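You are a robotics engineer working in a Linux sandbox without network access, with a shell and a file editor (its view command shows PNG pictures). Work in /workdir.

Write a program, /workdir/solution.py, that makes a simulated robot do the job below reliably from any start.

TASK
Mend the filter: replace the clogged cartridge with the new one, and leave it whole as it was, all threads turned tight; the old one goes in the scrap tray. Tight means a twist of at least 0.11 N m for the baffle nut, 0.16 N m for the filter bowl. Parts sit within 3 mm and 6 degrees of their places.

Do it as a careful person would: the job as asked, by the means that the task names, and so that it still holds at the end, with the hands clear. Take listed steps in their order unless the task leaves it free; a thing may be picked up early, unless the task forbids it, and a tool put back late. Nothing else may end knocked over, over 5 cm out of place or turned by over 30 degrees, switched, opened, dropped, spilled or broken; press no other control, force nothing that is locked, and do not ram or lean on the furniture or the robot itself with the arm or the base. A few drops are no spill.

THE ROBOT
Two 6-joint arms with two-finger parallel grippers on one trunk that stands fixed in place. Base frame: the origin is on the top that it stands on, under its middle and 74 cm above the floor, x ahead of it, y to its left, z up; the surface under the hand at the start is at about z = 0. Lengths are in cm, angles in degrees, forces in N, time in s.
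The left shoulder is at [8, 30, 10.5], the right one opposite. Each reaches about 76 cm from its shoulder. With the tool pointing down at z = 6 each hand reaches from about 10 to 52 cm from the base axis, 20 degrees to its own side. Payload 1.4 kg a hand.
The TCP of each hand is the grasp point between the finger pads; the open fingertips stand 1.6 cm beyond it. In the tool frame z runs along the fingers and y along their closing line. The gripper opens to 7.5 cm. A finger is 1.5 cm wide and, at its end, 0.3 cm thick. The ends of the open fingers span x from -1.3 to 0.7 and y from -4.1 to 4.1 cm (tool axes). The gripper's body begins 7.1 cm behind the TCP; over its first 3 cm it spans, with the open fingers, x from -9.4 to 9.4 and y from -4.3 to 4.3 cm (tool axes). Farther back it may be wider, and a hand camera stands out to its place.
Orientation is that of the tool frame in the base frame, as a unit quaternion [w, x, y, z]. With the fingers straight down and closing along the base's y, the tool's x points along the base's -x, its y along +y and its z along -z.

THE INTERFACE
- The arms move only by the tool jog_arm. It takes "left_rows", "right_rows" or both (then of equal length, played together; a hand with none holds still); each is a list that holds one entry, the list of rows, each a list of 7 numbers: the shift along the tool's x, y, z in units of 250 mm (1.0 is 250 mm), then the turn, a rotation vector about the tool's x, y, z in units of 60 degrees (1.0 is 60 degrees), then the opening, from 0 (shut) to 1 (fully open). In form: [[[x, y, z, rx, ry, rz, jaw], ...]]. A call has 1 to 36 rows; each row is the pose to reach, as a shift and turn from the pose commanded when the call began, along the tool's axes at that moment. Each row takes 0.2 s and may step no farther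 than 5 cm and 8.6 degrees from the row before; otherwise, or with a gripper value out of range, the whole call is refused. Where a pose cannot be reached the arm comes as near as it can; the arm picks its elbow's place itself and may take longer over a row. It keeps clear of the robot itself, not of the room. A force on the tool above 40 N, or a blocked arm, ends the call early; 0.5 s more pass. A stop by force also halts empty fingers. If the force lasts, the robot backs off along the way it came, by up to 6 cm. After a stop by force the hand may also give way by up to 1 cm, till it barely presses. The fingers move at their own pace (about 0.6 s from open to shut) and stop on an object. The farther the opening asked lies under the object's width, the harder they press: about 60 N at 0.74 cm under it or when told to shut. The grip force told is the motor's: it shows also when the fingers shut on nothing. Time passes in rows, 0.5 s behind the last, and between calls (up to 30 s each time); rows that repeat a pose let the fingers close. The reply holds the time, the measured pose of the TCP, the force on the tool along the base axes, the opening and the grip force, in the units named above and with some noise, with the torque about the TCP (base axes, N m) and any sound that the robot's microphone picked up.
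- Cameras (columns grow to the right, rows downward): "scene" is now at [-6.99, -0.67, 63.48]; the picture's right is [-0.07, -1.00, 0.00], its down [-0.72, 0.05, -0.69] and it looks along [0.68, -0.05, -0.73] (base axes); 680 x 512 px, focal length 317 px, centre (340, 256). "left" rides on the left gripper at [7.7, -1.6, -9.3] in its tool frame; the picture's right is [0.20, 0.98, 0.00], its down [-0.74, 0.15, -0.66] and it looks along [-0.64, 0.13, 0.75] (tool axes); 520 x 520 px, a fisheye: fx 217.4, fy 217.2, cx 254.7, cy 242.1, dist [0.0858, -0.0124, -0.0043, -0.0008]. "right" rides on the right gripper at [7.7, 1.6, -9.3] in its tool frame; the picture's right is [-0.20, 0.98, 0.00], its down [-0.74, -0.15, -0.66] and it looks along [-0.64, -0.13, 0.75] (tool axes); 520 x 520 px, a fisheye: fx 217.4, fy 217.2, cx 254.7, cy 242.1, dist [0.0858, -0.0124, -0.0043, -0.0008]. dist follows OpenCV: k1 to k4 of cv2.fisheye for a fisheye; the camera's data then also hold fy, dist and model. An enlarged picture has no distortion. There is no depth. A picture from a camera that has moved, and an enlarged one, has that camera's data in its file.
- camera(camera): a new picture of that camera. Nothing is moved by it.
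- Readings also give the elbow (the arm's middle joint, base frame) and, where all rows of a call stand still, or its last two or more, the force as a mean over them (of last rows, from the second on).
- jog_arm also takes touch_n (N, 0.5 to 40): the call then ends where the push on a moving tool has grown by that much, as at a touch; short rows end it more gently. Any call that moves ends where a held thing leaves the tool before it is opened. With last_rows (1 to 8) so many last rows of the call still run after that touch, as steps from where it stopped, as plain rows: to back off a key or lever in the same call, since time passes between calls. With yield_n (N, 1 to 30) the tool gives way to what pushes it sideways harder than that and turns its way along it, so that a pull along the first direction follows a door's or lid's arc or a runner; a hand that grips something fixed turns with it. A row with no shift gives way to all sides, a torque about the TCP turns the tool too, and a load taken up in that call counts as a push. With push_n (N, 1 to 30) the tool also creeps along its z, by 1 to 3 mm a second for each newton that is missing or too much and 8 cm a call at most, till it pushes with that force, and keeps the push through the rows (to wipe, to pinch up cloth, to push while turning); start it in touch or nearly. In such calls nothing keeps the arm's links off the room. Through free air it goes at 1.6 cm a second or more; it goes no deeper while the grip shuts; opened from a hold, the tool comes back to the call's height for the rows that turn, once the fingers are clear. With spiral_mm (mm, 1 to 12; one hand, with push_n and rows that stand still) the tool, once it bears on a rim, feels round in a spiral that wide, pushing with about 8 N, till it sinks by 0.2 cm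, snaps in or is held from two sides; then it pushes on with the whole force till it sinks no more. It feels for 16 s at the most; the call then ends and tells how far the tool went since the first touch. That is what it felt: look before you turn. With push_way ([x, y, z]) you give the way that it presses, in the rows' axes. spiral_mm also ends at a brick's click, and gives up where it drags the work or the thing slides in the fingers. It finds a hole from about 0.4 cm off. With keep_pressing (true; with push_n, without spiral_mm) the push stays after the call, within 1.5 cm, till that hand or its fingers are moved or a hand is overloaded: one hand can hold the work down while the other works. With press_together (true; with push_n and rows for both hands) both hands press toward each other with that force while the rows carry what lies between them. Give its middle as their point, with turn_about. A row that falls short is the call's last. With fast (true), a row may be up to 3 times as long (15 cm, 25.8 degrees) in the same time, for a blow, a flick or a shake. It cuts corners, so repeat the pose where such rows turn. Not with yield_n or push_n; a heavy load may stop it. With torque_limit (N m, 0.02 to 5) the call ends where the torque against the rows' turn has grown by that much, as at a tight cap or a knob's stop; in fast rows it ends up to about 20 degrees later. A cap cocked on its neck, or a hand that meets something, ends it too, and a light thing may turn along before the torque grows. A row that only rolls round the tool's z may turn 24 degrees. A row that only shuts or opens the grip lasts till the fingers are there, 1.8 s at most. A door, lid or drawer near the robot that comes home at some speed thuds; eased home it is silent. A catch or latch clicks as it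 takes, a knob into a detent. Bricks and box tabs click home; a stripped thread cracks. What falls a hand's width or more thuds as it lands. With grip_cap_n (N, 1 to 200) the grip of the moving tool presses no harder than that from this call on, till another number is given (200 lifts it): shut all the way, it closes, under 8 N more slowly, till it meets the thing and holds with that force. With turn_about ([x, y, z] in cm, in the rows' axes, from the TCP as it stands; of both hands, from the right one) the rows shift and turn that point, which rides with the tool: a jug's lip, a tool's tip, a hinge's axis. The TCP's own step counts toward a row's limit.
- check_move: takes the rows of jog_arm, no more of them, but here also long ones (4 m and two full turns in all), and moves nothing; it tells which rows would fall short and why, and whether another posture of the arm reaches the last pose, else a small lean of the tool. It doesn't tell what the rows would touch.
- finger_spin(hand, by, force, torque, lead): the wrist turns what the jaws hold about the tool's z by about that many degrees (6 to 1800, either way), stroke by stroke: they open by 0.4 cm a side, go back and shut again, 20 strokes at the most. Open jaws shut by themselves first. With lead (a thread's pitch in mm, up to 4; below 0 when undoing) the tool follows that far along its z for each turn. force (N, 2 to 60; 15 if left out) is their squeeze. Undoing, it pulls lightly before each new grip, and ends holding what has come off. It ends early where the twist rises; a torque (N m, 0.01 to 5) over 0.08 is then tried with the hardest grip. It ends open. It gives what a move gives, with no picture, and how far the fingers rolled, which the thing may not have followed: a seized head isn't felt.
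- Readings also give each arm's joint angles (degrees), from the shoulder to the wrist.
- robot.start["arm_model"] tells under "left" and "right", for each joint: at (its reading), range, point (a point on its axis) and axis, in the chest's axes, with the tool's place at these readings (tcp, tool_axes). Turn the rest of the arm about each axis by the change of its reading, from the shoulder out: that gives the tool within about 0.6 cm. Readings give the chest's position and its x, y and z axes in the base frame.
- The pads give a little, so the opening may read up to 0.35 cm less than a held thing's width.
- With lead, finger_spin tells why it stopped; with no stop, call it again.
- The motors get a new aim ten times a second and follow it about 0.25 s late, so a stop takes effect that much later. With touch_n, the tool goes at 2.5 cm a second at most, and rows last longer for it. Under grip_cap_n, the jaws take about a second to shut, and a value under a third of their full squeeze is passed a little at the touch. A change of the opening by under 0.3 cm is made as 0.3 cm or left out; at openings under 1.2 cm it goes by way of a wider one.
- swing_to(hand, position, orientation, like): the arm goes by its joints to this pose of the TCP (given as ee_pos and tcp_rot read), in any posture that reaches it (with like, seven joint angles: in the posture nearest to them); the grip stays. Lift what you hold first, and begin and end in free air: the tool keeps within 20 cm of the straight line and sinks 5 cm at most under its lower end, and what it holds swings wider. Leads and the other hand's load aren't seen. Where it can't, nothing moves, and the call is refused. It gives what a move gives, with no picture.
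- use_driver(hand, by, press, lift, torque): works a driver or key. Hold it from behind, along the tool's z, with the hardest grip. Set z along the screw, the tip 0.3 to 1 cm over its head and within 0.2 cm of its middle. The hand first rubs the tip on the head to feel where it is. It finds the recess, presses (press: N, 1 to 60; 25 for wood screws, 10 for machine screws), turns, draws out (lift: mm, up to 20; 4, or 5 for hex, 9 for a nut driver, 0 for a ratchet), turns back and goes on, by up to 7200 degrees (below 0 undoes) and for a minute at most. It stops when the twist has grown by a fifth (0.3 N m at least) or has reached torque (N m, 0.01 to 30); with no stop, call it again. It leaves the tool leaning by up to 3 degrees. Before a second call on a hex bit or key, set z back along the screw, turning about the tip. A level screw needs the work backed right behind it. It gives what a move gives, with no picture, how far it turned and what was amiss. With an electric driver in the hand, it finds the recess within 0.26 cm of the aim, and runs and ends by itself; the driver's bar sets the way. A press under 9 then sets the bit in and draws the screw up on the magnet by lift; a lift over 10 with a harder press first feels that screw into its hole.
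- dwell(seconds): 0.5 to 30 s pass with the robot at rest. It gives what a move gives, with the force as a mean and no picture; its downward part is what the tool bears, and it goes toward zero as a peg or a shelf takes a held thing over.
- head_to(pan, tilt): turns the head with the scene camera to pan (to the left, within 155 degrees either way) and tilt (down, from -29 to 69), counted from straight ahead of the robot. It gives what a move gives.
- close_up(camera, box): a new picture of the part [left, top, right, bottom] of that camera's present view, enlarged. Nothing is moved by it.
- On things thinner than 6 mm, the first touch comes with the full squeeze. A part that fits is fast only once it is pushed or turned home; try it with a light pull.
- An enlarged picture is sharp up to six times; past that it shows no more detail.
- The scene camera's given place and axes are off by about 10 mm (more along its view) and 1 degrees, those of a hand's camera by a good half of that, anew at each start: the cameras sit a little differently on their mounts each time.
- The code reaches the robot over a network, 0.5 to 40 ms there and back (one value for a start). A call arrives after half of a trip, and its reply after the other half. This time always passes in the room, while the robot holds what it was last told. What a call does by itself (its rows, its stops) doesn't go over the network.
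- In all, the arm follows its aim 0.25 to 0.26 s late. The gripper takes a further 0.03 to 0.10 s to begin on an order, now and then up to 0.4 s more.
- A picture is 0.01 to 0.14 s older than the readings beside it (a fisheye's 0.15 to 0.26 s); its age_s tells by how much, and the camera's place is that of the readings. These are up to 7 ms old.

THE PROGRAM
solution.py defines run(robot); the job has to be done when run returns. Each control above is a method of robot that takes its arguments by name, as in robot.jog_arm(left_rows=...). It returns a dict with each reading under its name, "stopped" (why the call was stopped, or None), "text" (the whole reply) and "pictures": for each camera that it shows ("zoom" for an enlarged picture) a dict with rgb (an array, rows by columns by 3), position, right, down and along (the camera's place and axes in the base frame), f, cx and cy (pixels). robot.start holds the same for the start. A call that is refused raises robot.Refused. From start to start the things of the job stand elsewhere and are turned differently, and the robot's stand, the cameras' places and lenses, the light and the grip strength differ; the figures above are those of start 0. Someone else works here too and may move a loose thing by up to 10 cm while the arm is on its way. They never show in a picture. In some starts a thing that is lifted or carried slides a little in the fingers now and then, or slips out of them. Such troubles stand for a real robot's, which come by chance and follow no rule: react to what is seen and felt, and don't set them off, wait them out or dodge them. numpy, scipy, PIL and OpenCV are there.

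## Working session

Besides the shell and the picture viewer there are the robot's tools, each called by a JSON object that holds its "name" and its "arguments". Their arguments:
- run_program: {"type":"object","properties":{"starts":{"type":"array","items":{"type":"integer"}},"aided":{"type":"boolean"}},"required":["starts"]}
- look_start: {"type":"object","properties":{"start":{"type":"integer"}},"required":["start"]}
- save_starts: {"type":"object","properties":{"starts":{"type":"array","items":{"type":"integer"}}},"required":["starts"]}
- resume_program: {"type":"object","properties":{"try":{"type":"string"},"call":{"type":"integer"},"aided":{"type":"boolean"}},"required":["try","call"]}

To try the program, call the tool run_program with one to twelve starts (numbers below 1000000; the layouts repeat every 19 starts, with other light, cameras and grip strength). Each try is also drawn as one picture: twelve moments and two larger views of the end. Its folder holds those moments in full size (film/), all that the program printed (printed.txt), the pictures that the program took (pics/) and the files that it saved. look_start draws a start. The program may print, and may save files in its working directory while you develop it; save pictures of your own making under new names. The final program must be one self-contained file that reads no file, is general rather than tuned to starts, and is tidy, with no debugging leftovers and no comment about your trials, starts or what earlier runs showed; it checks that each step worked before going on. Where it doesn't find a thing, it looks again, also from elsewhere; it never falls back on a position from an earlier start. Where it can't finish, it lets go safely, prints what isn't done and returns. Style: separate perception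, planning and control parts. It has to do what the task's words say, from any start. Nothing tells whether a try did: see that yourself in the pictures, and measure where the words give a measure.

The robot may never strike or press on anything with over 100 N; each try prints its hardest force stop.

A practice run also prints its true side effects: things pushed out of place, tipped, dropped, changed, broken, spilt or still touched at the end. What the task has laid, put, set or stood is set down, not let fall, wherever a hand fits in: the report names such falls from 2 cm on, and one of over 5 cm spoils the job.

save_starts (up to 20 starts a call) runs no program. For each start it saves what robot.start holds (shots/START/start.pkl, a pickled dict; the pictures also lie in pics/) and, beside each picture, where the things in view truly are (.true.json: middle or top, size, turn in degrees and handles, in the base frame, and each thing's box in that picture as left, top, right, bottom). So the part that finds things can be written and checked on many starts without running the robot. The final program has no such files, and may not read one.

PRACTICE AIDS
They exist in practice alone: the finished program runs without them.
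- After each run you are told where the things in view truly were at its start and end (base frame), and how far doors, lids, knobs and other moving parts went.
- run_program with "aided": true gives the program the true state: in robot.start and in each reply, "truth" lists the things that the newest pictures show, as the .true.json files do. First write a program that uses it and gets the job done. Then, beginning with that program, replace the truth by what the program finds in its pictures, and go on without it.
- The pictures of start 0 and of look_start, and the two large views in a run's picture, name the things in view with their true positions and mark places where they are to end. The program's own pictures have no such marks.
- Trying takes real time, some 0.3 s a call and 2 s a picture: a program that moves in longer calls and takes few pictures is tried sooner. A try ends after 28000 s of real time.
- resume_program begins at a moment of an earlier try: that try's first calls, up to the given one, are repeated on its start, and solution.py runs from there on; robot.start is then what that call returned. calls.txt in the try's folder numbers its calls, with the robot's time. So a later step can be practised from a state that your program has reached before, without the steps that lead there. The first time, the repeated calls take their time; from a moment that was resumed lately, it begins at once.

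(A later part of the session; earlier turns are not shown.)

{"name": "run_program", "arguments": {"starts": [0,1,2,3,4,6,7,8,9,12,13,14], "aided": true}}

```text
start 0: the program ran to its end; ended at 98 s after 62 calls; force stops 1, the hardest at 42 N; side effects: filter guard is still touched; picture: runs/031_start0/film.png
truly, at the start (base frame, cm): cartridge middle [31.7, -8.8, 2.5], turned -68.0 degrees; baffle nut middle [34.0, -1.0, 9.0], turned -90.0 degrees; filter bowl middle [34.0, -1.0, 9.0], turned -90.0 degrees; bowl guard middle [34.0, -1.0, 7.9], turned -90.0 degrees; scrap tray top [37.8, 9.0, 1.2], turned 4.0 degrees; grey t-shirt middle [30.7, 46.7, 4.4], its own corners (two of the hem, then the upper outer ends) [[31.6, 37.3, 0.4], [28.8, 47.7, 0.2], [43.6, 38.6, 1.2], [24.8, 39.8, 0.1]], the middle of its top edge [34.0, 57.7, 0.4], 12% lying open; scrap tray middle [37.8, 9.0, 2.2], turned 4.0 degrees; yellow cloth middle [26.6, -48.0, 1.7], its own corners [[36.7, -45.4, 0.8], [34.6, -53.5, 0.1], [21.4, -51.5, 0.1], [21.7, -37.9, 0.1]], 29% lying open; filter head middle [34.0, -1.0, 5.2], turned -90.0 degrees; filter leaflet middle [58.8, -4.7, 13.3], turned -90.0 degrees; filter service board middle [34.0, -1.0, 1.0], turned -90.0 degrees
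truly, at the end (base frame, cm): cartridge middle [31.7, -8.8, 2.5], turned -68.0 degrees; baffle nut middle [33.9, -1.0, 9.1], turned -90.0 degrees; filter bowl middle [33.9, -1.0, 9.0], turned -90.0 degrees; bowl guard middle [34.0, -1.0, 7.9], turned -89.0 degrees; clogged cartridge middle [34.0, -1.0, 6.6], turned -90.0 degrees; scrap tray top [37.8, 9.0, 1.2], turned 4.0 degrees; filter head middle [34.0, -1.0, 5.2], turned -90.0 degrees; filter service board middle [34.0, -1.0, 1.0], turned -90.0 degrees; scrap tray middle [37.8, 9.0, 2.2], turned 4.0 degrees; yellow cloth middle [26.6, -48.0, 1.7], its own corners [[36.7, -45.4, 0.8], [34.6, -53.5, 0.1], [21.4, -51.5, 0.1], [21.7, -37.9, 0.1]], 29% lying open; filter leaflet middle [58.8, -4.7, 13.3], turned -90.0 degrees
TROUBLE the bowl guard does not come off t95

start 1: the program ran to its end; ended at 99 s after 61 calls; force stops 1, the hardest at 44 N; side effects: filter guard is still touched; picture: runs/031_start1/film.png
truly, at the start (base frame, cm): cartridge middle [29.5, 12.0, 2.5], turned -21.0 degrees; baffle nut middle [29.0, 4.0, 9.0], turned -90.0 degrees; filter bowl middle [29.0, 4.0, 9.0], turned -90.0 degrees; bowl guard middle [29.0, 4.0, 7.9], turned -90.0 degrees; scrap tray top [33.5, -13.5, 1.2], turned -90.0 degrees; scrap tray middle [33.5, -13.5, 2.2], turned -90.0 degrees; yellow cloth middle [21.6, -43.0, 1.7], its own corners [[31.7, -40.4, 0.8], [29.6, -48.5, 0.1], [16.4, -46.5, 0.1], [16.7, -32.9, 0.1]], 29% lying open; filter leaflet middle [53.1, 6.9, 13.3], turned -87.0 degrees; grey t-shirt middle [25.7, 51.7, 4.4], its own corners (two of the hem, then the upper outer ends) [[26.6, 42.3, 0.4], [23.8, 52.7, 0.2], [38.6, 43.6, 1.2], [19.8, 44.8, 0.1]],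 the middle of its top edge [29.0, 62.7, 0.4], 12% lying open; filter head middle [29.0, 4.0, 5.2], turned -90.0 degrees; filter service board middle [29.0, 4.0, 1.0], turned -90.0 degrees
truly, at the end (base frame, cm): cartridge middle [29.5, 12.0, 2.5], turned -21.0 degrees; baffle nut middle [29.0, 4.1, 9.2], turned -90.0 degrees; filter bowl middle [29.0, 4.1, 9.2], turned -90.0 degrees; bowl guard middle [29.0, 4.1, 8.1], turned -89.0 degrees; clogged cartridge middle [29.0, 4.1, 6.8], turned -90.0 degrees; scrap tray top [33.5, -13.5, 1.2], turned -90.0 degrees; filter head middle [29.0, 4.1, 5.3], turned -90.0 degrees; filter service board middle [29.0, 4.0, 1.0], turned -90.0 degrees; scrap tray middle [33.5, -13.5, 2.2], turned -90.0 degrees; yellow cloth middle [21.6, -43.0, 1.7], its own corners [[31.7, -40.4, 0.8], [29.6, -48.5, 0.1], [16.4, -46.5, 0.1], [16.7, -32.9, 0.1]], 29% lying open; filter leaflet middle [53.1, 6.9, 13.3], turned -87.0 degrees
TROUBLE the bowl guard does not come off t96

start 2: the program crashed; ended at 742 s after 408 calls; force stops 0; side effects: none; picture: runs/031_start2/film.png
truly, at the start (base frame, cm): cartridge middle [40.6, 22.6, 2.5], turned -75.0 degrees; baffle nut middle [34.0, 14.0, 9.0], turned -90.0 degrees; filter bowl middle [34.0, 14.0, 9.0], turned -90.0 degrees; bowl guard middle [34.0, 14.0, 7.9], turned -90.0 degrees; clogged cartridge middle [34.0, 14.0, 6.6], turned -90.0 degrees; scrap tray top [38.5, -3.5, 1.2], turned -90.0 degrees; yellow cloth middle [26.6, -33.0, 1.7], its own corners [[36.7, -30.4, 0.8], [34.6, -38.5, 0.1], [21.4, -36.5, 0.1], [21.7, -22.9, 0.1]], 29% lying open; filter head middle [34.0, 14.0, 5.2], turned -90.0 degrees; filter service board middle [34.0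, 14.0, 1.0], turned -90.0 degrees; scrap tray middle [38.5, -3.5, 2.2], turned -90.0 degrees; filter leaflet middle [60.6, 9.4, 13.3], turned -91.0 degrees; grey t-shirt middle [30.7, 61.7, 4.4], its own corners (two of the hem, then the upper outer ends) [[31.6, 52.3, 0.4], [28.8, 62.7, 0.2], [43.6, 53.6, 1.2], [24.8, 54.8, 0.1]], the middle of its top edge [34.0, 72.7, 0.4], 12% lying open
truly, at the end (base frame, cm): cartridge middle [34.0, 14.0, 6.6], turned -108.0 degrees; baffle nut middle [31.9, 33.4, 1.6], turned -152.0 degrees; filter bowl middle [39.6, 35.2, 5.5], turned 115.0 degrees; bowl guard middle [31.8, 26.3, 3.7], turned -69.0 degrees; clogged cartridge middle [38.0, -3.6, 2.9], turned -60.0 degrees; scrap tray top [38.5, -3.5, 1.2], turned -90.0 degrees; yellow cloth middle [26.6, -33.0, 1.7], its own corners [[36.7, -30.4, 0.8], [34.6, -38.5, 0.1], [21.4, -36.5, 0.1], [21.7, -22.9, 0.1]], 29% lying open; filter head middle [34.0, 14.0, 5.2], turned -90.0 degrees; grey t-shirt middle [30.7, 61.7, 4.4], its own corners (two of the hem, then the upper outer ends) [[31.6, 52.3, 0.4], [28.8, 62.7, 0.2], [43.6, 53.6, 1.2], [24.8, 54.8, 0.1]], the middle of its top edge [34.0, 72.7, 0.4], 12% lying open; filter service board middle [34.0, 14.0, 1.0], turned -90.0 degrees; scrap tray middle [38.5, -3.5, 2.2], turned -90.0 degrees; filter leaflet middle [60.6, 9.4, 13.3], turned -91.0 degrees
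TROUBLE the baffle nut does not stay where it is seen t739
Traceback (most recent call last):
  File "solution.py", line 1349, in run
    work(job)
    ~~~~^^^^^
  File "solution.py", line 1363, in work
    job.put_on(part)
    ~~~~~~~~~~^^^^^^
  File "solution.py", line 1191, in put_on
    hand, hold = self.reach_for(part, self.scene.axis + rest_height(part) * UP)
                 ~~~~~~~~~~~~~~^^^^^^^^^^^^^^^^^^^^^^^^^^^^^^^^^^^^^^^^^^^^^^^^
  File "solution.py", line 1137, in reach_for
    raise Trouble(f"the {part.name} does not stay where it is seen")
<run_path>.Trouble: the baffle nut does not stay where it is seen

During handling of the above exception, another exception occurred:

Traceback (most recent call last):
  File "solution.py", line 1351, in run
    debug_trouble(job, trouble)
    ~~~~~~~~~~~~~^^^^^^^^^^^^^^
  File "solution.py", line 1429, in debug_trouble
    for v in (job.active.look(), job.scene_view()):
              ^^^^^^^^^^^^^^^
AttributeError: 'NoneType' object has no attribute 'look'

start 3: the program ran to its end; ended at 100 s after 63 calls; force stops 1, the hardest at 42 N; side effects: filter guard is still touched; picture: runs/031_start3/film.png
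truly, at the start (base frame, cm): cartridge middle [36.1, 12.8, 2.5], turned -68.0 degrees; baffle nut middle [34.0, 4.0, 9.0], turned -90.0 degrees; filter bowl middle [34.0, 4.0, 9.0], turned -90.0 degrees; bowl guard middle [34.0, 4.0, 7.9], turned -90.0 degrees; scrap tray top [38.5, -13.5, 1.2], turned -90.0 degrees; scrap tray middle [38.5, -13.5, 2.2], turned -90.0 degrees; yellow cloth middle [26.6, -43.0, 1.7], its own corners [[36.7, -40.4, 0.8], [34.6, -48.5, 0.1], [21.4, -46.5, 0.1], [21.7, -32.9, 0.1]], 29% lying open; grey t-shirt middle [30.7, 51.7, 4.4], its own corners (two of the hem, then the upper outer ends) [[31.6, 42.3, 0.4], [28.8, 52.7, 0.2], [43.6, 43.6, 1.2], [24.8, 44.8, 0.1]], the middle of its top edge [34.0, 62.7, 0.4], 12% lying open; filter head middle [34.0, 4.0, 5.2], turned -90.0 degrees; filter service board middle [34.0, 4.0, 1.0], turned -90.0 degrees; filter leaflet middle [60.2, -1.9, 13.3], turned -95.0 degrees
truly, at the end (base frame, cm): cartridge middle [36.1, 12.8, 2.5], turned -68.0 degrees; baffle nut middle [34.0, 4.0, 9.1], turned -90.0 degrees; filter bowl middle [34.0, 4.0, 9.1], turned -90.0 degrees; bowl guard middle [34.0, 4.0, 8.0], turned -89.0 degrees; clogged cartridge middle [34.0, 4.0, 6.7], turned -90.0 degrees; scrap tray top [38.5, -13.5, 1.2], turned -90.0 degrees; filter head middle [34.0, 4.0, 5.2], turned -90.0 degrees; filter service board middle [34.0, 4.0, 1.0], turned -90.0 degrees; scrap tray middle [38.5, -13.5, 2.2], turned -90.0 degrees; yellow cloth middle [26.6, -43.0, 1.7], its own corners [[36.7, -40.4, 0.8], [34.6, -48.5, 0.1], [21.4, -46.5, 0.1], [21.7, -32.9, 0.1]], 29% lying open; filter leaflet middle [60.2, -1.9, 13.3], turned -95.0 degrees
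TROUBLE the bowl guard does not come off t97

start 4: the program ran to its end; ended at 118 s after 78 calls; force stops 1, the hardest at 44 N; side effects: filter head was pushed out of place; picture: runs/031_start4/film.png
truly, at the start (base frame, cm): cartridge middle [29.8, 14.2, 2.5], turned -107.0 degrees; baffle nut middle [34.0, -1.0, 9.0], turned -90.0 degrees; filter bowl middle [34.0, -1.0, 9.0], turned -90.0 degrees; bowl guard middle [34.0, -1.0, 7.9], turned -90.0 degrees; scrap tray top [38.5, -18.5, 1.2], turned -90.0 degrees; scrap tray middle [38.5, -18.5, 2.2], turned -90.0 degrees; grey t-shirt middle [30.7, 46.7, 4.4], its own corners (two of the hem, then the upper outer ends) [[31.6, 37.3, 0.4], [28.8, 47.7, 0.2], [43.6, 38.6, 1.2], [24.8, 39.8, 0.1]], the middle of its top edge [34.0, 57.7, 0.4], 12% lying open; yellow cloth middle [26.6, -48.0, 1.7], its own corners [[36.7, -45.4, 0.8], [34.6, -53.5, 0.1], [21.4, -51.5, 0.1], [21.7, -37.9, 0.1]], 29% lying open; filter leaflet middle [60.0, -6.9, 13.3], turned -86.0 degrees; filter head middle [34.0, -1.0, 5.2], turned -90.0 degrees; filter service board middle [34.0, -1.0, 1.0], turned -90.0 degrees
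truly, at the end (base frame, cm): cartridge middle [29.8, 14.2, 2.5], turned -107.0 degrees; baffle nut middle [39.8, 9.2, 9.0], turned -76.0 degrees; filter bowl middle [39.8, 9.2, 9.0], turned -76.0 degrees; bowl guard middle [39.8, 9.2, 7.9], turned -74.0 degrees; clogged cartridge middle [39.8, 9.2, 6.6], turned -76.0 degrees; scrap tray top [38.5, -18.5, 1.2], turned -90.0 degrees; filter service board middle [34.0, -1.0, 1.0], turned -90.0 degrees; filter head middle [39.8, 9.2, 5.2], turned -76.0 degrees; scrap tray middle [38.5, -18.5, 2.2], turned -90.0 degrees; yellow cloth middle [26.6, -48.0, 1.7], its own corners [[36.7, -45.4, 0.8], [34.6, -53.5, 0.1], [21.4, -51.5, 0.1], [21.7, -37.9, 0.1]], 29% lying open; filter leaflet middle [60.0, -6.9, 13.3], turned -86.0 degrees
TROUBLE the filter bowl is not on the filter t115

start 6: the program ran to its end; ended at 266 s after 142 calls; force stops 0; side effects: filter bowl is still touched; picture: runs/031_start6/film.png
truly, at the start (base frame, cm): cartridge middle [36.8, 20.2, 2.5], turned -144.0 degrees; baffle nut middle [34.0, 4.0, 9.0], turned -90.0 degrees; filter bowl middle [34.0, 4.0, 9.0], turned -90.0 degrees; bowl guard middle [34.0, 4.0, 7.9], turned -90.0 degrees; scrap tray top [38.5, -13.5, 1.2], turned -90.0 degrees; scrap tray middle [38.5, -13.5, 2.2], turned -90.0 degrees; yellow cloth middle [26.6, -43.0, 1.7], its own corners [[36.7, -40.4, 0.8], [34.6, -48.5, 0.1], [21.4, -46.5, 0.1], [21.7, -32.9, 0.1]], 29% lying open; grey t-shirt middle [30.7, 51.7, 4.4], its own corners (two of the hem, then the upper outer ends) [[31.6, 42.3, 0.4], [28.8, 52.7, 0.2], [43.6, 43.6, 1.2], [24.8, 44.8, 0.1]], the middle of its top edge [34.0, 62.7, 0.4], 12% lying open; filter head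 middle [34.0, 4.0, 5.2], turned -90.0 degrees; filter service board middle [34.0, 4.0, 1.0], turned -90.0 degrees; filter leaflet middle [56.6, -0.9, 13.3], turned -89.0 degrees
truly, at the end (base frame, cm): cartridge middle [36.8, 20.2, 2.5], turned -144.0 degrees; baffle nut middle [32.9, 4.5, 9.5], turned -90.0 degrees; filter bowl middle [32.8, 4.5, 10.0], turned -28.0 degrees; bowl guard middle [27.9, 16.1, 3.7], turned -77.0 degrees; clogged cartridge middle [33.3, 4.3, 7.1], turned -90.0 degrees; scrap tray top [38.5, -13.5, 1.2], turned -90.0 degrees; filter head middle [33.5, 4.3, 5.6], turned -90.0 degrees; filter service board middle [34.0, 4.0, 1.0], turned -90.0 degrees; scrap tray middle [38.5, -13.5, 2.2], turned -90.0 degrees; filter leaflet middle [56.6, -0.9, 13.3], turned -89.0 degrees; yellow cloth middle [26.6, -43.0, 1.7], its own corners [[36.7, -40.4, 0.8], [34.6, -48.5, 0.1], [21.4, -46.5, 0.1], [21.7, -32.9, 0.1]], 29% lying open
TROUBLE the filter bowl slipped out of the fingers t264

start 7: the program ran to its end; ended at 100 s after 63 calls; force stops 1, the hardest at 42 N; side effects: filter guard is still touched; picture: runs/031_start7/film.png
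truly, at the start (base frame, cm): cartridge middle [26.5, 16.0, 2.5], turned 137.0 degrees; baffle nut middle [29.0, 4.0, 9.0], turned -90.0 degrees; filter bowl middle [29.0, 4.0, 9.0], turned -90.0 degrees; bowl guard middle [29.0, 4.0, 7.9], turned -90.0 degrees; scrap tray top [33.5, -13.5, 1.2], turned -90.0 degrees; scrap tray middle [33.5, -13.5, 2.2], turned -90.0 degrees; yellow cloth middle [21.6, -43.0, 1.7], its own corners [[31.7, -40.4, 0.8], [29.6, -48.5, 0.1], [16.4, -46.5, 0.1], [16.7, -32.9, 0.1]], 29% lying open; filter leaflet middle [51.5, -4.9, 13.3], turned -90.0 degrees; grey t-shirt middle [25.7, 51.7, 4.4], its own corners (two of the hem, then the upper outer ends) [[26.6, 42.3, 0.4], [23.8, 52.7, 0.2], [38.6, 43.6, 1.2], [19.8, 44.8, 0.1]], the middle of its top edge [29.0, 62.7, 0.4], 12% lying open; filter head middle [29.0, 4.0, 5.2], turned -90.0 degrees; filter service board middle [29.0, 4.0, 1.0], turned -90.0 degrees
truly, at the end (base frame, cm): cartridge middle [26.5, 16.0, 2.5], turned 137.0 degrees; baffle nut middle [29.0, 4.0, 9.3], turned -90.0 degrees; filter bowl middle [29.0, 4.0, 9.2], turned -90.0 degrees; bowl guard middle [29.0, 4.0, 8.1], turned -89.0 degrees; clogged cartridge middle [29.0, 4.0, 6.8], turned -90.0 degrees; scrap tray top [33.5, -13.5, 1.2], turned -90.0 degrees; filter head middle [29.0, 4.0, 5.4], turned -90.0 degrees; filter service board middle [29.0, 4.0, 1.0], turned -90.0 degrees; scrap tray middle [33.5, -13.5, 2.2], turned -90.0 degrees; yellow cloth middle [21.6, -43.0, 1.7], its own corners [[31.7, -40.4, 0.8], [29.6, -48.5, 0.1], [16.4, -46.5, 0.1], [16.7, -32.9, 0.1]], 29% lying open; filter leaflet middle [51.5, -4.9, 13.3], turned -90.0 degrees
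TROUBLE the bowl guard does not come off t98

start 8: the program ran to its end; ended at 1263 s after 651 calls; force stops 0; side effects: none; picture: runs/031_start8/film.png
truly, at the start (base frame, cm): cartridge middle [33.9, 17.4, 2.5], turned -106.0 degrees; baffle nut middle [34.0, 4.0, 9.0], turned -90.0 degrees; filter bowl middle [34.0, 4.0, 9.0], turned -90.0 degrees; bowl guard middle [34.0, 4.0, 7.9], turned -90.0 degrees; clogged cartridge middle [34.0, 4.0, 6.6], turned -90.0 degrees; scrap tray top [38.5, -13.5, 1.2], turned -90.0 degrees; scrap tray middle [38.5, -13.5, 2.2], turned -90.0 degrees; yellow cloth middle [26.6, -43.0, 1.7], its own corners [[36.7, -40.4, 0.8], [34.6, -48.5, 0.1], [21.4, -46.5, 0.1], [21.7, -32.9, 0.1]], 29% lying open; grey t-shirt middle [30.7, 51.7, 4.4], its own corners (two of the hem, then the upper outer ends) [[31.6, 42.3, 0.4], [28.8, 52.7, 0.2], [43.6, 43.6, 1.2], [24.8, 44.8, 0.1]], the middle of its top edge [34.0, 62.7, 0.4], 12% lying open; filter head middle [34.0, 4.0, 5.2], turned -90.0 degrees; filter service board middle [34.0, 4.0, 1.0], turned -90.0 degrees; filter leaflet middle [60.5, 3.1, 13.3], turned -95.0 degrees
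truly, at the end (base frame, cm): cartridge middle [34.0, 3.9, 6.6], turned -64.0 degrees; baffle nut middle [34.0, 3.9, 9.0], turned 26.0 degrees; filter bowl middle [34.0, 3.9, 9.0], turned 93.0 degrees; bowl guard middle [34.0, 3.9, 7.9], turned -86.0 degrees; clogged cartridge middle [39.1, -13.6, 2.9], turned -158.0 degrees; scrap tray top [38.5, -13.6, 1.2], turned -90.0 degrees; yellow cloth middle [26.6, -43.0, 1.7], its own corners [[36.7, -40.4, 0.8], [34.6, -48.5, 0.1], [21.4, -46.5, 0.1], [21.7, -32.9, 0.1]], 29% lying open; grey t-shirt middle [30.7, 51.7, 4.4], its own corners (two of the hem, then the upper outer ends) [[31.6, 42.3, 0.4], [28.8, 52.7, 0.2], [43.6, 43.6, 1.2], [24.8, 44.8, 0.1]], the middle of its top edge [34.0, 62.7, 0.4], 12% lying open; scrap tray middle [38.5, -13.6, 2.2], turned -90.0 degrees; filter head middle [34.0, 3.9, 5.2], turned -90.0 degrees; filter service board middle [34.0, 3.9, 1.0], turned -90.0 degrees; filter leaflet middle [60.5, 3.1, 13.3], turned -95.0 degrees
TIGHT after 2182 [ 0.02  0.    0.    0.04  0.03  0.08 -0.03  0.04  0.02  0.    0.03  0.01
  0.03  0.01  0.03  
TIGHT after 1080 [0.03 0.01 0.03 0.   0.03 0.06 0.02 0.06 0.06]

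start 9: the program ran to its end; ended at 102 s after 63 calls; force stops 1, the hardest at 43 N; side effects: filter guard is still touched; picture: runs/031_start9/film.png
truly, at the start (base frame, cm): cartridge middle [35.8, -2.8, 2.5], turned -113.0 degrees; baffle nut middle [29.0, 4.0, 9.0], turned -90.0 degrees; filter bowl middle [29.0, 4.0, 9.0], turned -90.0 degrees; bowl guard middle [29.0, 4.0, 7.9], turned -90.0 degrees; scrap tray top [33.5, -13.5, 1.2], turned -90.0 degrees; scrap tray middle [33.5, -13.5, 2.2], turned -90.0 degrees; yellow cloth middle [21.6, -43.0, 1.7], its own corners [[31.7, -40.4, 0.8], [29.6, -48.5, 0.1], [16.4, -46.5, 0.1], [16.7, -32.9, 0.1]], 29% lying open; filter leaflet middle [52.2, -6.7, 13.3], turned -91.0 degrees; grey t-shirt middle [25.7, 51.7, 4.4], its own corners (two of the hem, then the upper outer ends) [[26.6, 42.3, 0.4], [23.8, 52.7, 0.2], [38.6, 43.6, 1.2], [19.8, 44.8, 0.1]], the middle of its top edge [29.0, 62.7, 0.4], 12% lying open; filter head middle [29.0, 4.0, 5.2], turned -90.0 degrees; filter service board middle [29.0, 4.0, 1.0], turned -90.0 degrees
truly, at the end (base frame, cm): cartridge middle [35.8, -2.8, 2.5], turned -113.0 degrees; baffle nut middle [29.0, 4.1, 9.2], turned -90.0 degrees; filter bowl middle [29.0, 4.1, 9.2], turned -90.0 degrees; bowl guard middle [29.0, 4.1, 8.1], turned -89.0 degrees; clogged cartridge middle [29.0, 4.1, 6.8], turned -90.0 degrees; scrap tray top [33.5, -13.5, 1.2], turned -90.0 degrees; filter head middle [29.0, 4.1, 5.3], turned -90.0 degrees; filter service board middle [29.0, 4.0, 1.0], turned -90.0 degrees; scrap tray middle [33.5, -13.5, 2.2], turned -90.0 degrees; yellow cloth middle [21.6, -43.0, 1.7], its own corners [[31.7, -40.4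, 0.8], [29.6, -48.5, 0.1], [16.4, -46.5, 0.1], [16.7, -32.9, 0.1]], 29% lying open; filter leaflet middle [52.2, -6.7, 13.3], turned -91.0 degrees
TROUBLE the bowl guard does not come off t99

start 12: the program ran to its end; ended at 646 s after 354 calls; force stops 1, the hardest at 40 N; side effects: none; picture: runs/031_start12/film.png
truly, at the start (base frame, cm): cartridge middle [29.0, 6.7, 2.5], turned -6.0 degrees; baffle nut middle [34.0, 14.0, 9.0], turned -90.0 degrees; filter bowl middle [34.0, 14.0, 9.0], turned -90.0 degrees; bowl guard middle [34.0, 14.0, 7.9], turned -90.0 degrees; clogged cartridge middle [34.0, 14.0, 6.6], turned -90.0 degrees; scrap tray top [38.5, -3.5, 1.2], turned -90.0 degrees; yellow cloth middle [26.6, -33.0, 1.7], its own corners [[36.7, -30.4, 0.8], [34.6, -38.5, 0.1], [21.4, -36.5, 0.1], [21.7, -22.9, 0.1]], 29% lying open; filter head middle [34.0, 14.0, 5.2], turned -90.0 degrees; filter service board middle [34.0, 14.0, 1.0], turned -90.0 degrees; filter leaflet middle [59.9, 19.2, 13.3], turned -96.0 degrees; scrap tray middle [38.5, -3.5, 2.2], turned -90.0 degrees; grey t-shirt middle [30.7, 61.7, 4.4], its own corners (two of the hem, then the upper outer ends) [[31.6, 52.3, 0.4], [28.8, 62.7, 0.2], [43.6, 53.6, 1.2], [24.8, 54.8, 0.1]], the middle of its top edge [34.0, 72.7, 0.4], 12% lying open
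truly, at the end (base frame, cm): cartridge middle [34.0, 14.1, 6.6], turned 71.0 degrees; baffle nut middle [26.1, 34.8, 1.6], turned 29.0 degrees; filter bowl middle [40.3, 35.0, 5.5], turned 124.0 degrees; bowl guard middle [31.5, 26.4, 3.7], turned -65.0 degrees; clogged cartridge middle [38.1, -3.5, 2.9], turned -62.0 degrees; scrap tray top [38.5, -3.5, 1.2], turned -90.0 degrees; filter head middle [34.0, 14.0, 5.2], turned -89.0 degrees; yellow cloth middle [26.6, -33.0, 1.7], its own corners [[36.7, -30.4, 0.8], [34.6, -38.5, 0.1], [21.4, -36.5, 0.1], [21.7, -22.9, 0.1]], 29% lying open; filter service board middle [34.0, 14.0, 1.0], turned -90.0 degrees; grey t-shirt middle [30.7, 61.7, 4.4], its own corners (two of the hem, then the upper outer ends) [[31.6, 52.3, 0.4], [28.8, 62.7, 0.2], [43.6, 53.6, 1.2], [24.8, 54.8, 0.1]], the middle of its top edge [34.0, 72.7, 0.4], 12% lying open; filter leaflet middle [59.9, 19.2, 13.3], turned -96.0 degrees; scrap tray middle [38.5, -3.5, 2.2], turned -90.0 degrees
TROUBLE the fingers missed the baffle nut t644

start 13: the program ran to its end; ended at 99 s after 60 calls; force stops 1, the hardest at 44 N; side effects: filter guard is still touched; picture: runs/031_start13/film.png
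truly, at the start (base frame, cm): cartridge middle [33.3, 21.4, 2.5], turned 28.0 degrees; baffle nut middle [34.0, 14.0, 9.0], turned -90.0 degrees; filter bowl middle [34.0, 14.0, 9.0], turned -90.0 degrees; bowl guard middle [34.0, 14.0, 7.9], turned -90.0 degrees; clogged cartridge middle [34.0, 14.0, 6.6], turned -90.0 degrees; scrap tray top [38.5, -3.5, 1.2], turned -90.0 degrees; yellow cloth middle [26.6, -33.0, 1.7], its own corners [[36.7, -30.4, 0.8], [34.6, -38.5, 0.1], [21.4, -36.5, 0.1], [21.7, -22.9, 0.1]], 29% lying open; filter head middle [34.0, 14.0, 5.2], turned -90.0 degrees; filter service board middle [34.0, 14.0, 1.0], turned -90.0 degrees; scrap tray middle [38.5, -3.5, 2.2], turned -90.0 degrees; filter leaflet middle [61.6, 4.3, 13.3], turned -91.0 degrees; grey t-shirt middle [30.7, 61.7, 4.4], its own corners (two of the hem, then the upper outer ends) [[31.6, 52.3, 0.4], [28.8, 62.7, 0.2], [43.6, 53.6, 1.2], [24.8, 54.8, 0.1]], the middle of its top edge [34.0, 72.7, 0.4], 12% lying open
truly, at the end (base frame, cm): cartridge middle [33.3, 21.4, 2.5], turned 28.0 degrees; baffle nut middle [34.0, 14.1, 9.1], turned -90.0 degrees; filter bowl middle [34.0, 14.1, 9.1], turned -90.0 degrees; bowl guard middle [34.0, 14.1, 8.0], turned -88.0 degrees; clogged cartridge middle [34.0, 14.1, 6.7], turned -90.0 degrees; scrap tray top [38.5, -3.5, 1.2], turned -90.0 degrees; filter head middle [34.0, 14.1, 5.2], turned -90.0 degrees; filter service board middle [34.0, 14.0, 1.0], turned -90.0 degrees; scrap tray middle [38.5, -3.5, 2.2], turned -90.0 degrees; yellow cloth middle [26.6, -33.0, 1.7], its own corners [[36.7, -30.4, 0.8], [34.6, -38.5, 0.1], [21.4, -36.5, 0.1], [21.7, -22.9, 0.1]], 29% lying open; filter leaflet middle [61.6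, 4.3, 13.3], turned -91.0 degrees
TROUBLE the bowl guard does not come off t96

start 14: the program ran to its end; ended at 101 s after 63 calls; force stops 1, the hardest at 40 N; side effects: filter guard is still touched; picture: runs/031_start14/film.png
truly, at the start (base frame, cm): cartridge middle [43.5, 7.4, 2.5], turned 138.0 degrees; baffle nut middle [34.0, 9.0, 9.0], turned -90.0 degrees; filter bowl middle [34.0, 9.0, 9.0], turned -90.0 degrees; bowl guard middle [34.0, 9.0, 7.9], turned -90.0 degrees; clogged cartridge middle [34.0, 9.0, 6.6], turned -90.0 degrees; scrap tray top [38.5, -8.5, 1.2], turned -90.0 degrees; yellow cloth middle [26.6, -38.0, 1.7], its own corners [[36.7, -35.4, 0.8], [34.6, -43.5, 0.1], [21.4, -41.5, 0.1], [21.7, -27.9, 0.1]], 29% lying open; filter head middle [34.0, 9.0, 5.2], turned -90.0 degrees; scrap tray middle [38.5, -8.5, 2.2], turned -90.0 degrees; filter service board middle [34.0, 9.0, 1.0], turned -90.0 degrees; filter leaflet middle [59.4, 10.3, 13.3], turned -90.0 degrees; grey t-shirt middle [30.7, 56.7, 4.4], its own corners (two of the hem, then the upper outer ends) [[31.6, 47.3, 0.4], [28.8, 57.7, 0.2], [43.6, 48.6, 1.2], [24.8, 49.8, 0.1]], the middle of its top edge [34.0, 67.7, 0.4], 12% lying open
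truly, at the end (base frame, cm): cartridge middle [43.5, 7.4, 2.5], turned 138.0 degrees; baffle nut middle [34.0, 9.0, 9.0], turned -90.0 degrees; filter bowl middle [34.0, 9.0, 9.0], turned -90.0 degrees; bowl guard middle [34.0, 9.0, 7.9], turned -89.0 degrees; clogged cartridge middle [34.0, 9.0, 6.6], turned -90.0 degrees; scrap tray top [38.5, -8.5, 1.2], turned -90.0 degrees; filter head middle [34.0, 9.0, 5.2], turned -90.0 degrees; filter service board middle [34.0, 9.0, 1.0], turned -90.0 degrees; scrap tray middle [38.5, -8.5, 2.2], turned -90.0 degrees; yellow cloth middle [26.6, -38.0, 1.7], its own corners [[36.7, -35.4, 0.8], [34.6, -43.5, 0.1], [21.4, -41.5, 0.1], [21.7, -27.9, 0.1]], 29% lying open; filter leaflet middle [59.4, 10.3, 13.3], turned -90.0 degrees
TROUBLE the bowl guard does not come off t98
```

```bash
cd /workdir; wc -l src/*.py dev/*.py; cat dev/build.sh dev/sum.sh; cat src/a_head.py src/e_hand.py
```

```text
   110 src/a_head.py
   218 src/b_view.py
   201 src/c_part.py
    93 src/d_arm.py
   143 src/d_plan.py
    68 src/dbg.py
   190 src/e_hand.py
   410 src/f_job.py
    42 dev/board.py
    14 dev/data.py
    30 dev/exp1.py
    33 dev/exp2.py
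    21 dev/exp3.py
    22 dev/exp4.py
    30 dev/exp5.py
    21 dev/exp6.py
    21 dev/exp7.py
    15 dev/exp8.py
    74 dev/exp_base.py
    41 dev/kin.py
    28 dev/logs.py
    13 dev/mont.py
    10 dev/pick.py
     9 dev/showlog.py
    10 dev/t1.py
    23 dev/t10.py
    21 dev/t11.py
    13 dev/t12.py
    20 dev/t13.py
    14 dev/t14.py
     9 dev/t15.py
    12 dev/t16.py
    18 dev/t17.py
     8 dev/t18.py
    13 dev/t2.py
    23 dev/t3.py
    56 dev/t4.py
    13 dev/t5.py
    49 dev/t6.py
    29 dev/t7.py
    19 dev/t8.py
    12 dev/t9.py
    41 dev/tips.py
    35 dev/vis.py
  2295 total
#!/bin/bash
cd /workdir/src
cat [a-y]_*.py dbg.py "${@/#//workdir/dev/}" > /workdir/solution.py
python3 -m py_compile /workdir/solution.py
#!/bin/bash
for d in /workdir/runs/$1*; do echo "== $(basename $d)"; grep -E "$2" $d/log.txt | cut -c1-${3:-170}; done
"""Replaces the clogged cartridge of the air filter on the service board.

Lengths are in cm and angles in degrees unless a name says otherwise.  Poses are
4 x 4 matrices in the board frame: its origin lies on the table under the filter,
x runs to the board's far edge and z up.
"""
from dataclasses import dataclass
from functools import cached_property
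from itertools import chain, combinations, product

import cv2
import numpy as np
from scipy.ndimage import gaussian_filter, map_coordinates
from scipy.spatial.transform import Rotation

BOARD_HALF = (11.0, 25.0)
BOARD_TOP = 0.8
TRAY_HALF = (5.5, 4.25)
TRAY_HEIGHT = 2.8
TRAY_FLOOR = 0.4
FULL_OPENING = 7.5
FINGERTIP = np.array([0.52, 3.9, 1.44])   # the corner of an open finger that its camera sees
FINGER_SECTIONS = [(1.7, -0.7, 0.45), (-1.0, -3.2, 1.4), (-3.2, -6.0, 2.2), (-5.4, -9.5, 2.9)]   # z, back x, thickness
HOLD_BOX = (125, 115, 395, 385)   # the part of a hand camera's picture that shows what the fingers hold
UP = np.array([0.0, 0.0, 1.0])


class Trouble(Exception):
    """A step of the job that cannot be done."""


class Setback(Trouble):
    """A step that went wrong and may be tried again."""


# ---------------------------------------------------------------- geometry

def rotation(rotvec):
    return cv2.Rodrigues(np.asarray(rotvec, float))[0]


def rotvec_of(matrix):
    return Rotation.from_matrix(matrix[:3, :3]).as_rotvec()


def pose(position=(0, 0, 0), axes=None):
    matrix = np.eye(4)
    matrix[:3, 3] = position
    if axes is not None:
        matrix[:3, :3] = axes
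    return matrix


def inverse(matrix):
    return pose(-matrix[:3, 3] @ matrix[:3, :3], matrix[:3, :3].T)


def transform(matrix, points):
    return np.asarray(points, float) @ matrix[:3, :3].T + matrix[:3, 3]


def unit(vectors):
    return vectors / np.maximum(np.linalg.norm(vectors, axis=-1, keepdims=True), 1e-12)


def nudged(matrix, step):
    """The pose shifted by step[:3] and turned in place by step[3:] (radians)."""
    return pose(matrix[:3, 3] + step[:3], rotation(step[3:]) @ matrix[:3, :3])


def difference(goal, start):
    """The step that nudges start to goal."""
    return np.r_[goal[:3, 3] - start[:3, 3], rotvec_of(goal[:3, :3] @ start[:3, :3].T)]


def raised(matrix, height):
    return pose(height * UP) @ matrix


def upright(position, yaw=0.0):
    return pose(position, rotation(np.radians(yaw) * UP))


def yaw_of(matrix):
    return np.degrees(np.arctan2(-matrix[0, 1], matrix[1, 1]))


def tool_pose(position, yaw, lean):
    """Fingers down, the camera behind the heading yaw, the tips leaning out along it."""
    axes = np.diag([-1.0, 1.0, -1.0]) @ rotation([0.0, -np.radians(lean), 0.0])
    return upright(position, yaw) @ pose(axes=axes)


def line(start, goal, stride, turn=7.5):
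    """Poses from start (left out) to goal, so many centimetres and degrees apart at most."""
    spin = np.radians(yaw_of(goal) - yaw_of(start)) * np.r_[0, 0, 0, UP]
    step = difference(nudged(goal, -spin), start)
    angle = np.degrees(np.linalg.norm(spin) + np.linalg.norm(step[3:]))
    count = int(max(np.linalg.norm(step[:3]) / stride, angle / turn)) + 1
    return [nudged(nudged(start, step * k / count), spin * k / count) for k in range(1, count + 1)]


def box_distance(beyond):
    """The signed distance to a box, from how far a point lies beyond each pair of its faces."""
    return np.linalg.norm(np.maximum(beyond, 0), axis=-1) + np.minimum(beyond.max(axis=-1), 0)


def cross_matrix(v):
    return np.array([[0, -v[2], v[1]], [v[2], 0, -v[0]], [-v[1], v[0], 0]])


# ----------------------------------------------------------------- control

CONTACT = 4.0           # N that a resting tool reads only when it presses on something


class Link:
    """Calls the robot and keeps its latest readings."""

    def __init__(self, robot):
        self.robot = robot
        self.readings = dict(robot.start)

    def call(self, control, **arguments):
        reply = getattr(self.robot, control)(**arguments)
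        self.readings.update(reply)
        return reply

    def picture(self, camera, box=None):
        if box is None:
            return self.call("camera", camera=camera)["pictures"][camera]
        return self.call("close_up", camera=camera, box=[int(edge) for edge in box])["pictures"]["zoom"]

    def jog(self, plans, rest=2, **options):
        """Sends each hand through its poses (as it would read them) and lets it rest so many rows."""
        rows = {f"{hand.side}_rows": [hand.rows(poses + poses[-1:] * rest)] for hand, poses in plans.items()}
        reply = self.call("jog_arm", **rows, **options)
        for hand, poses in plans.items():
            hand.moves += 1
            hand.aim = hand.read_pose() if reply["stopped"] else poses[-1]
            debug_play(hand, poses, reply, options)
        return reply


class Hand:
    """One arm, steered by where its camera says the tool truly is."""

    def __init__(self, link, side, board):
        self.link, self.side = link, side
        self.from_base = inverse(board)
        start = link.robot.start
        chest = pose(start["chest position"], np.array(start["chest axes"]).T)
        self.arm = Kinematics(start["arm_model"][side], self.from_base @ chest)
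        self.error = PoseError()
        self.moves = 0
        self.opening = FULL_OPENING
        self.mount = inverse(self.read_pose()) @ self.from_base @ View(start["pictures"][side]).told
        self.board_colour = None
        self.aim = self.read_pose()
        self.load = None        # the part in the fingers
        self.hold = None        # its pose in the tool frame

    def reading(self, name):
        return self.link.readings[f"{self.side}_{name}"]

    def joints(self):
        return np.radians(self.reading("joint angles"))[Kinematics.MOVING]

    def read_pose(self):
        w, x, y, z = self.reading("tcp_rot")
        return self.from_base @ pose(self.reading("ee_pos"), Rotation.from_quat([x, y, z, w]).as_matrix())

    def state(self, joints):
        return joints, PoseError.features(*self.arm.forward(joints)), self.moves

    def pose(self):
        """Where the tool truly is."""
        return nudged(self.read_pose(), self.error.predict(self.state(self.joints())))

    def foot(self):
        """Where the foot of the held part is."""
        return (self.pose() @ self.hold)[:3, 3]

    def shape(self):
        points = gripper_points(self.side, max(self.reading("gripper_width"), self.opening))
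        return np.vstack([points, transform(self.hold, self.load.rims())]) if self.load else points

    def view(self, box=None):
        view = View(self.link.picture(self.side, box), self.pose() @ self.mount)
        view.hide_fingers(self.pose(), self.reading("gripper_width"))
        view.board_colour = self.board_colour
        return view

    def look(self):
        """Takes a picture and learns from the board's edges in it where the tool truly is."""
        view = self.view()
        is_first = not self.error.fixes
        covariance = locate_camera(view, 36 if len(self.error.fixes) < 2 else 8)
        tool = view.pose @ inverse(self.mount)
        debug_fix(self, tool, covariance)
        if covariance is not None and (is_first or np.linalg.norm((tool - self.pose())[:3, 3]) < 1.2):
            lever = np.eye(6)
            lever[:3, 3:] = -cross_matrix(tool[:3, 3] - view.pose[:3, 3])
            noise = lever @ covariance @ lever.T + np.diag([0.015] * 3 + [0.001] * 3) ** 2
            self.error.learn(self.state(self.joints()), difference(tool, self.read_pose()), noise)
            if is_first:
                view.board_colour = self.board_colour = view.measure_board_colour()
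        view.pose = self.pose() @ self.mount
        return view

    def calibrate_mount(self):
        mount = find_camera_mount(View(self.link.picture(self.side, (135, 150, 375, 290)), self.mount))
        debug("mount", None if mount is None else (mount - self.mount)[:3, 3].round(2))
        if mount is not None:
            self.mount = mount
        return mount is not None

    def rows(self, poses):
        steps = [inverse(self.aim) @ reading for reading in poses]
        return [[*(step[:3, 3] / 25).tolist(), *(np.degrees(rotvec_of(step)) / 60).tolist(),
                 self.opening / FULL_OPENING] for step in steps]

    def move(self, *goals, stride=2.5, loaded=False, rest=2, **options):
        """Moves the tool on straight lines through true poses.

        Unless the tool is loaded, the move also makes up for what it lags behind its last aim.
        """
        if not loaded:
            self.aim = self.read_pose()
        joints = self.joints()
        last = nudged(self.aim, self.error.predict(self.state(joints)))
        readings = []
        for goal in goals:
            for tool in line(last, goal, stride):
                for _ in range(2):
                    reading = nudged(tool, -self.error.predict(self.state(joints)))
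                    solved = self.arm.solve(reading, joints)
                    joints = joints if solved is None else solved
                readings.append(reading)
            last = goal
        while True:
            batch, readings = readings[:32], readings[32:]
            reply = self.link.jog({self: batch}, 0 if readings else rest, **options)
            if self.load and self.reading("gripper_width") < self.load.width - 0.6:
                raise Setback(f"the {self.load.name} slipped out of the fingers")
            if reply["stopped"] or not readings:
                return reply

    def settle(self, goal, within=0.07):
        for _ in range(4):
            miss = difference(goal, self.pose())
            if np.linalg.norm(miss[:3]) < within and np.degrees(np.linalg.norm(miss[3:])) < 1:
                break
            self.move(goal)

    def push(self, way):
        """How hard the resting tool presses in a direction."""
        return -self.from_base[:3, :3] @ self.reading("mean force") @ way

    def creep(self, goal):
        """Goes towards the goal in small steps; true if the tool met something and stopped there."""
        way = unit((goal - self.pose())[:3, 3])
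        self.aim = self.read_pose()
        for tool in line(self.pose(), goal, 0.15):
            self.move(tool, stride=0.06, loaded=True)
            if self.push(way) > CONTACT:
                return True
        return False

    def approach(self, goal):
        """Goes to the goal at a slow pace; true if the tool met something and stopped there.

        The joints' friction can pass for a touch, so each stop is tested at rest.
        """
        for touch in (6, 8, 10, 13, 16):
            if not self.move(goal, stride=0.5, touch_n=touch)["stopped"]:
                return False
            if self.creep(line(self.pose(), goal, 0.15)[:3][-1]):
                break
        return True

    def set_jaws(self, opening, force=200):
        self.opening = opening
        self.link.jog({self: [self.aim]}, rest=0, grip_cap_n=force)
        return self.reading("gripper_width")

    def grasp(self, part, hold):
        width = self.set_jaws(0, part.squeeze)
        if not -0.4 < width - part.width < 0.7:
            raise Setback(f"the fingers missed the {part.name}")
        self.load, self.hold = part, hold

    def release(self, opening):
        self.load = None
        self.set_jaws(opening)

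    def pressing(self, reading, force):
        """The command that presses down with a force near this reading, allowing for what has given way."""
        given = np.clip(self.read_pose()[2, 3] - reading[2, 3], -1.5, 1.0)
        return self.arm.strained(raised(reading, given), self.joints(), -force * UP)
```

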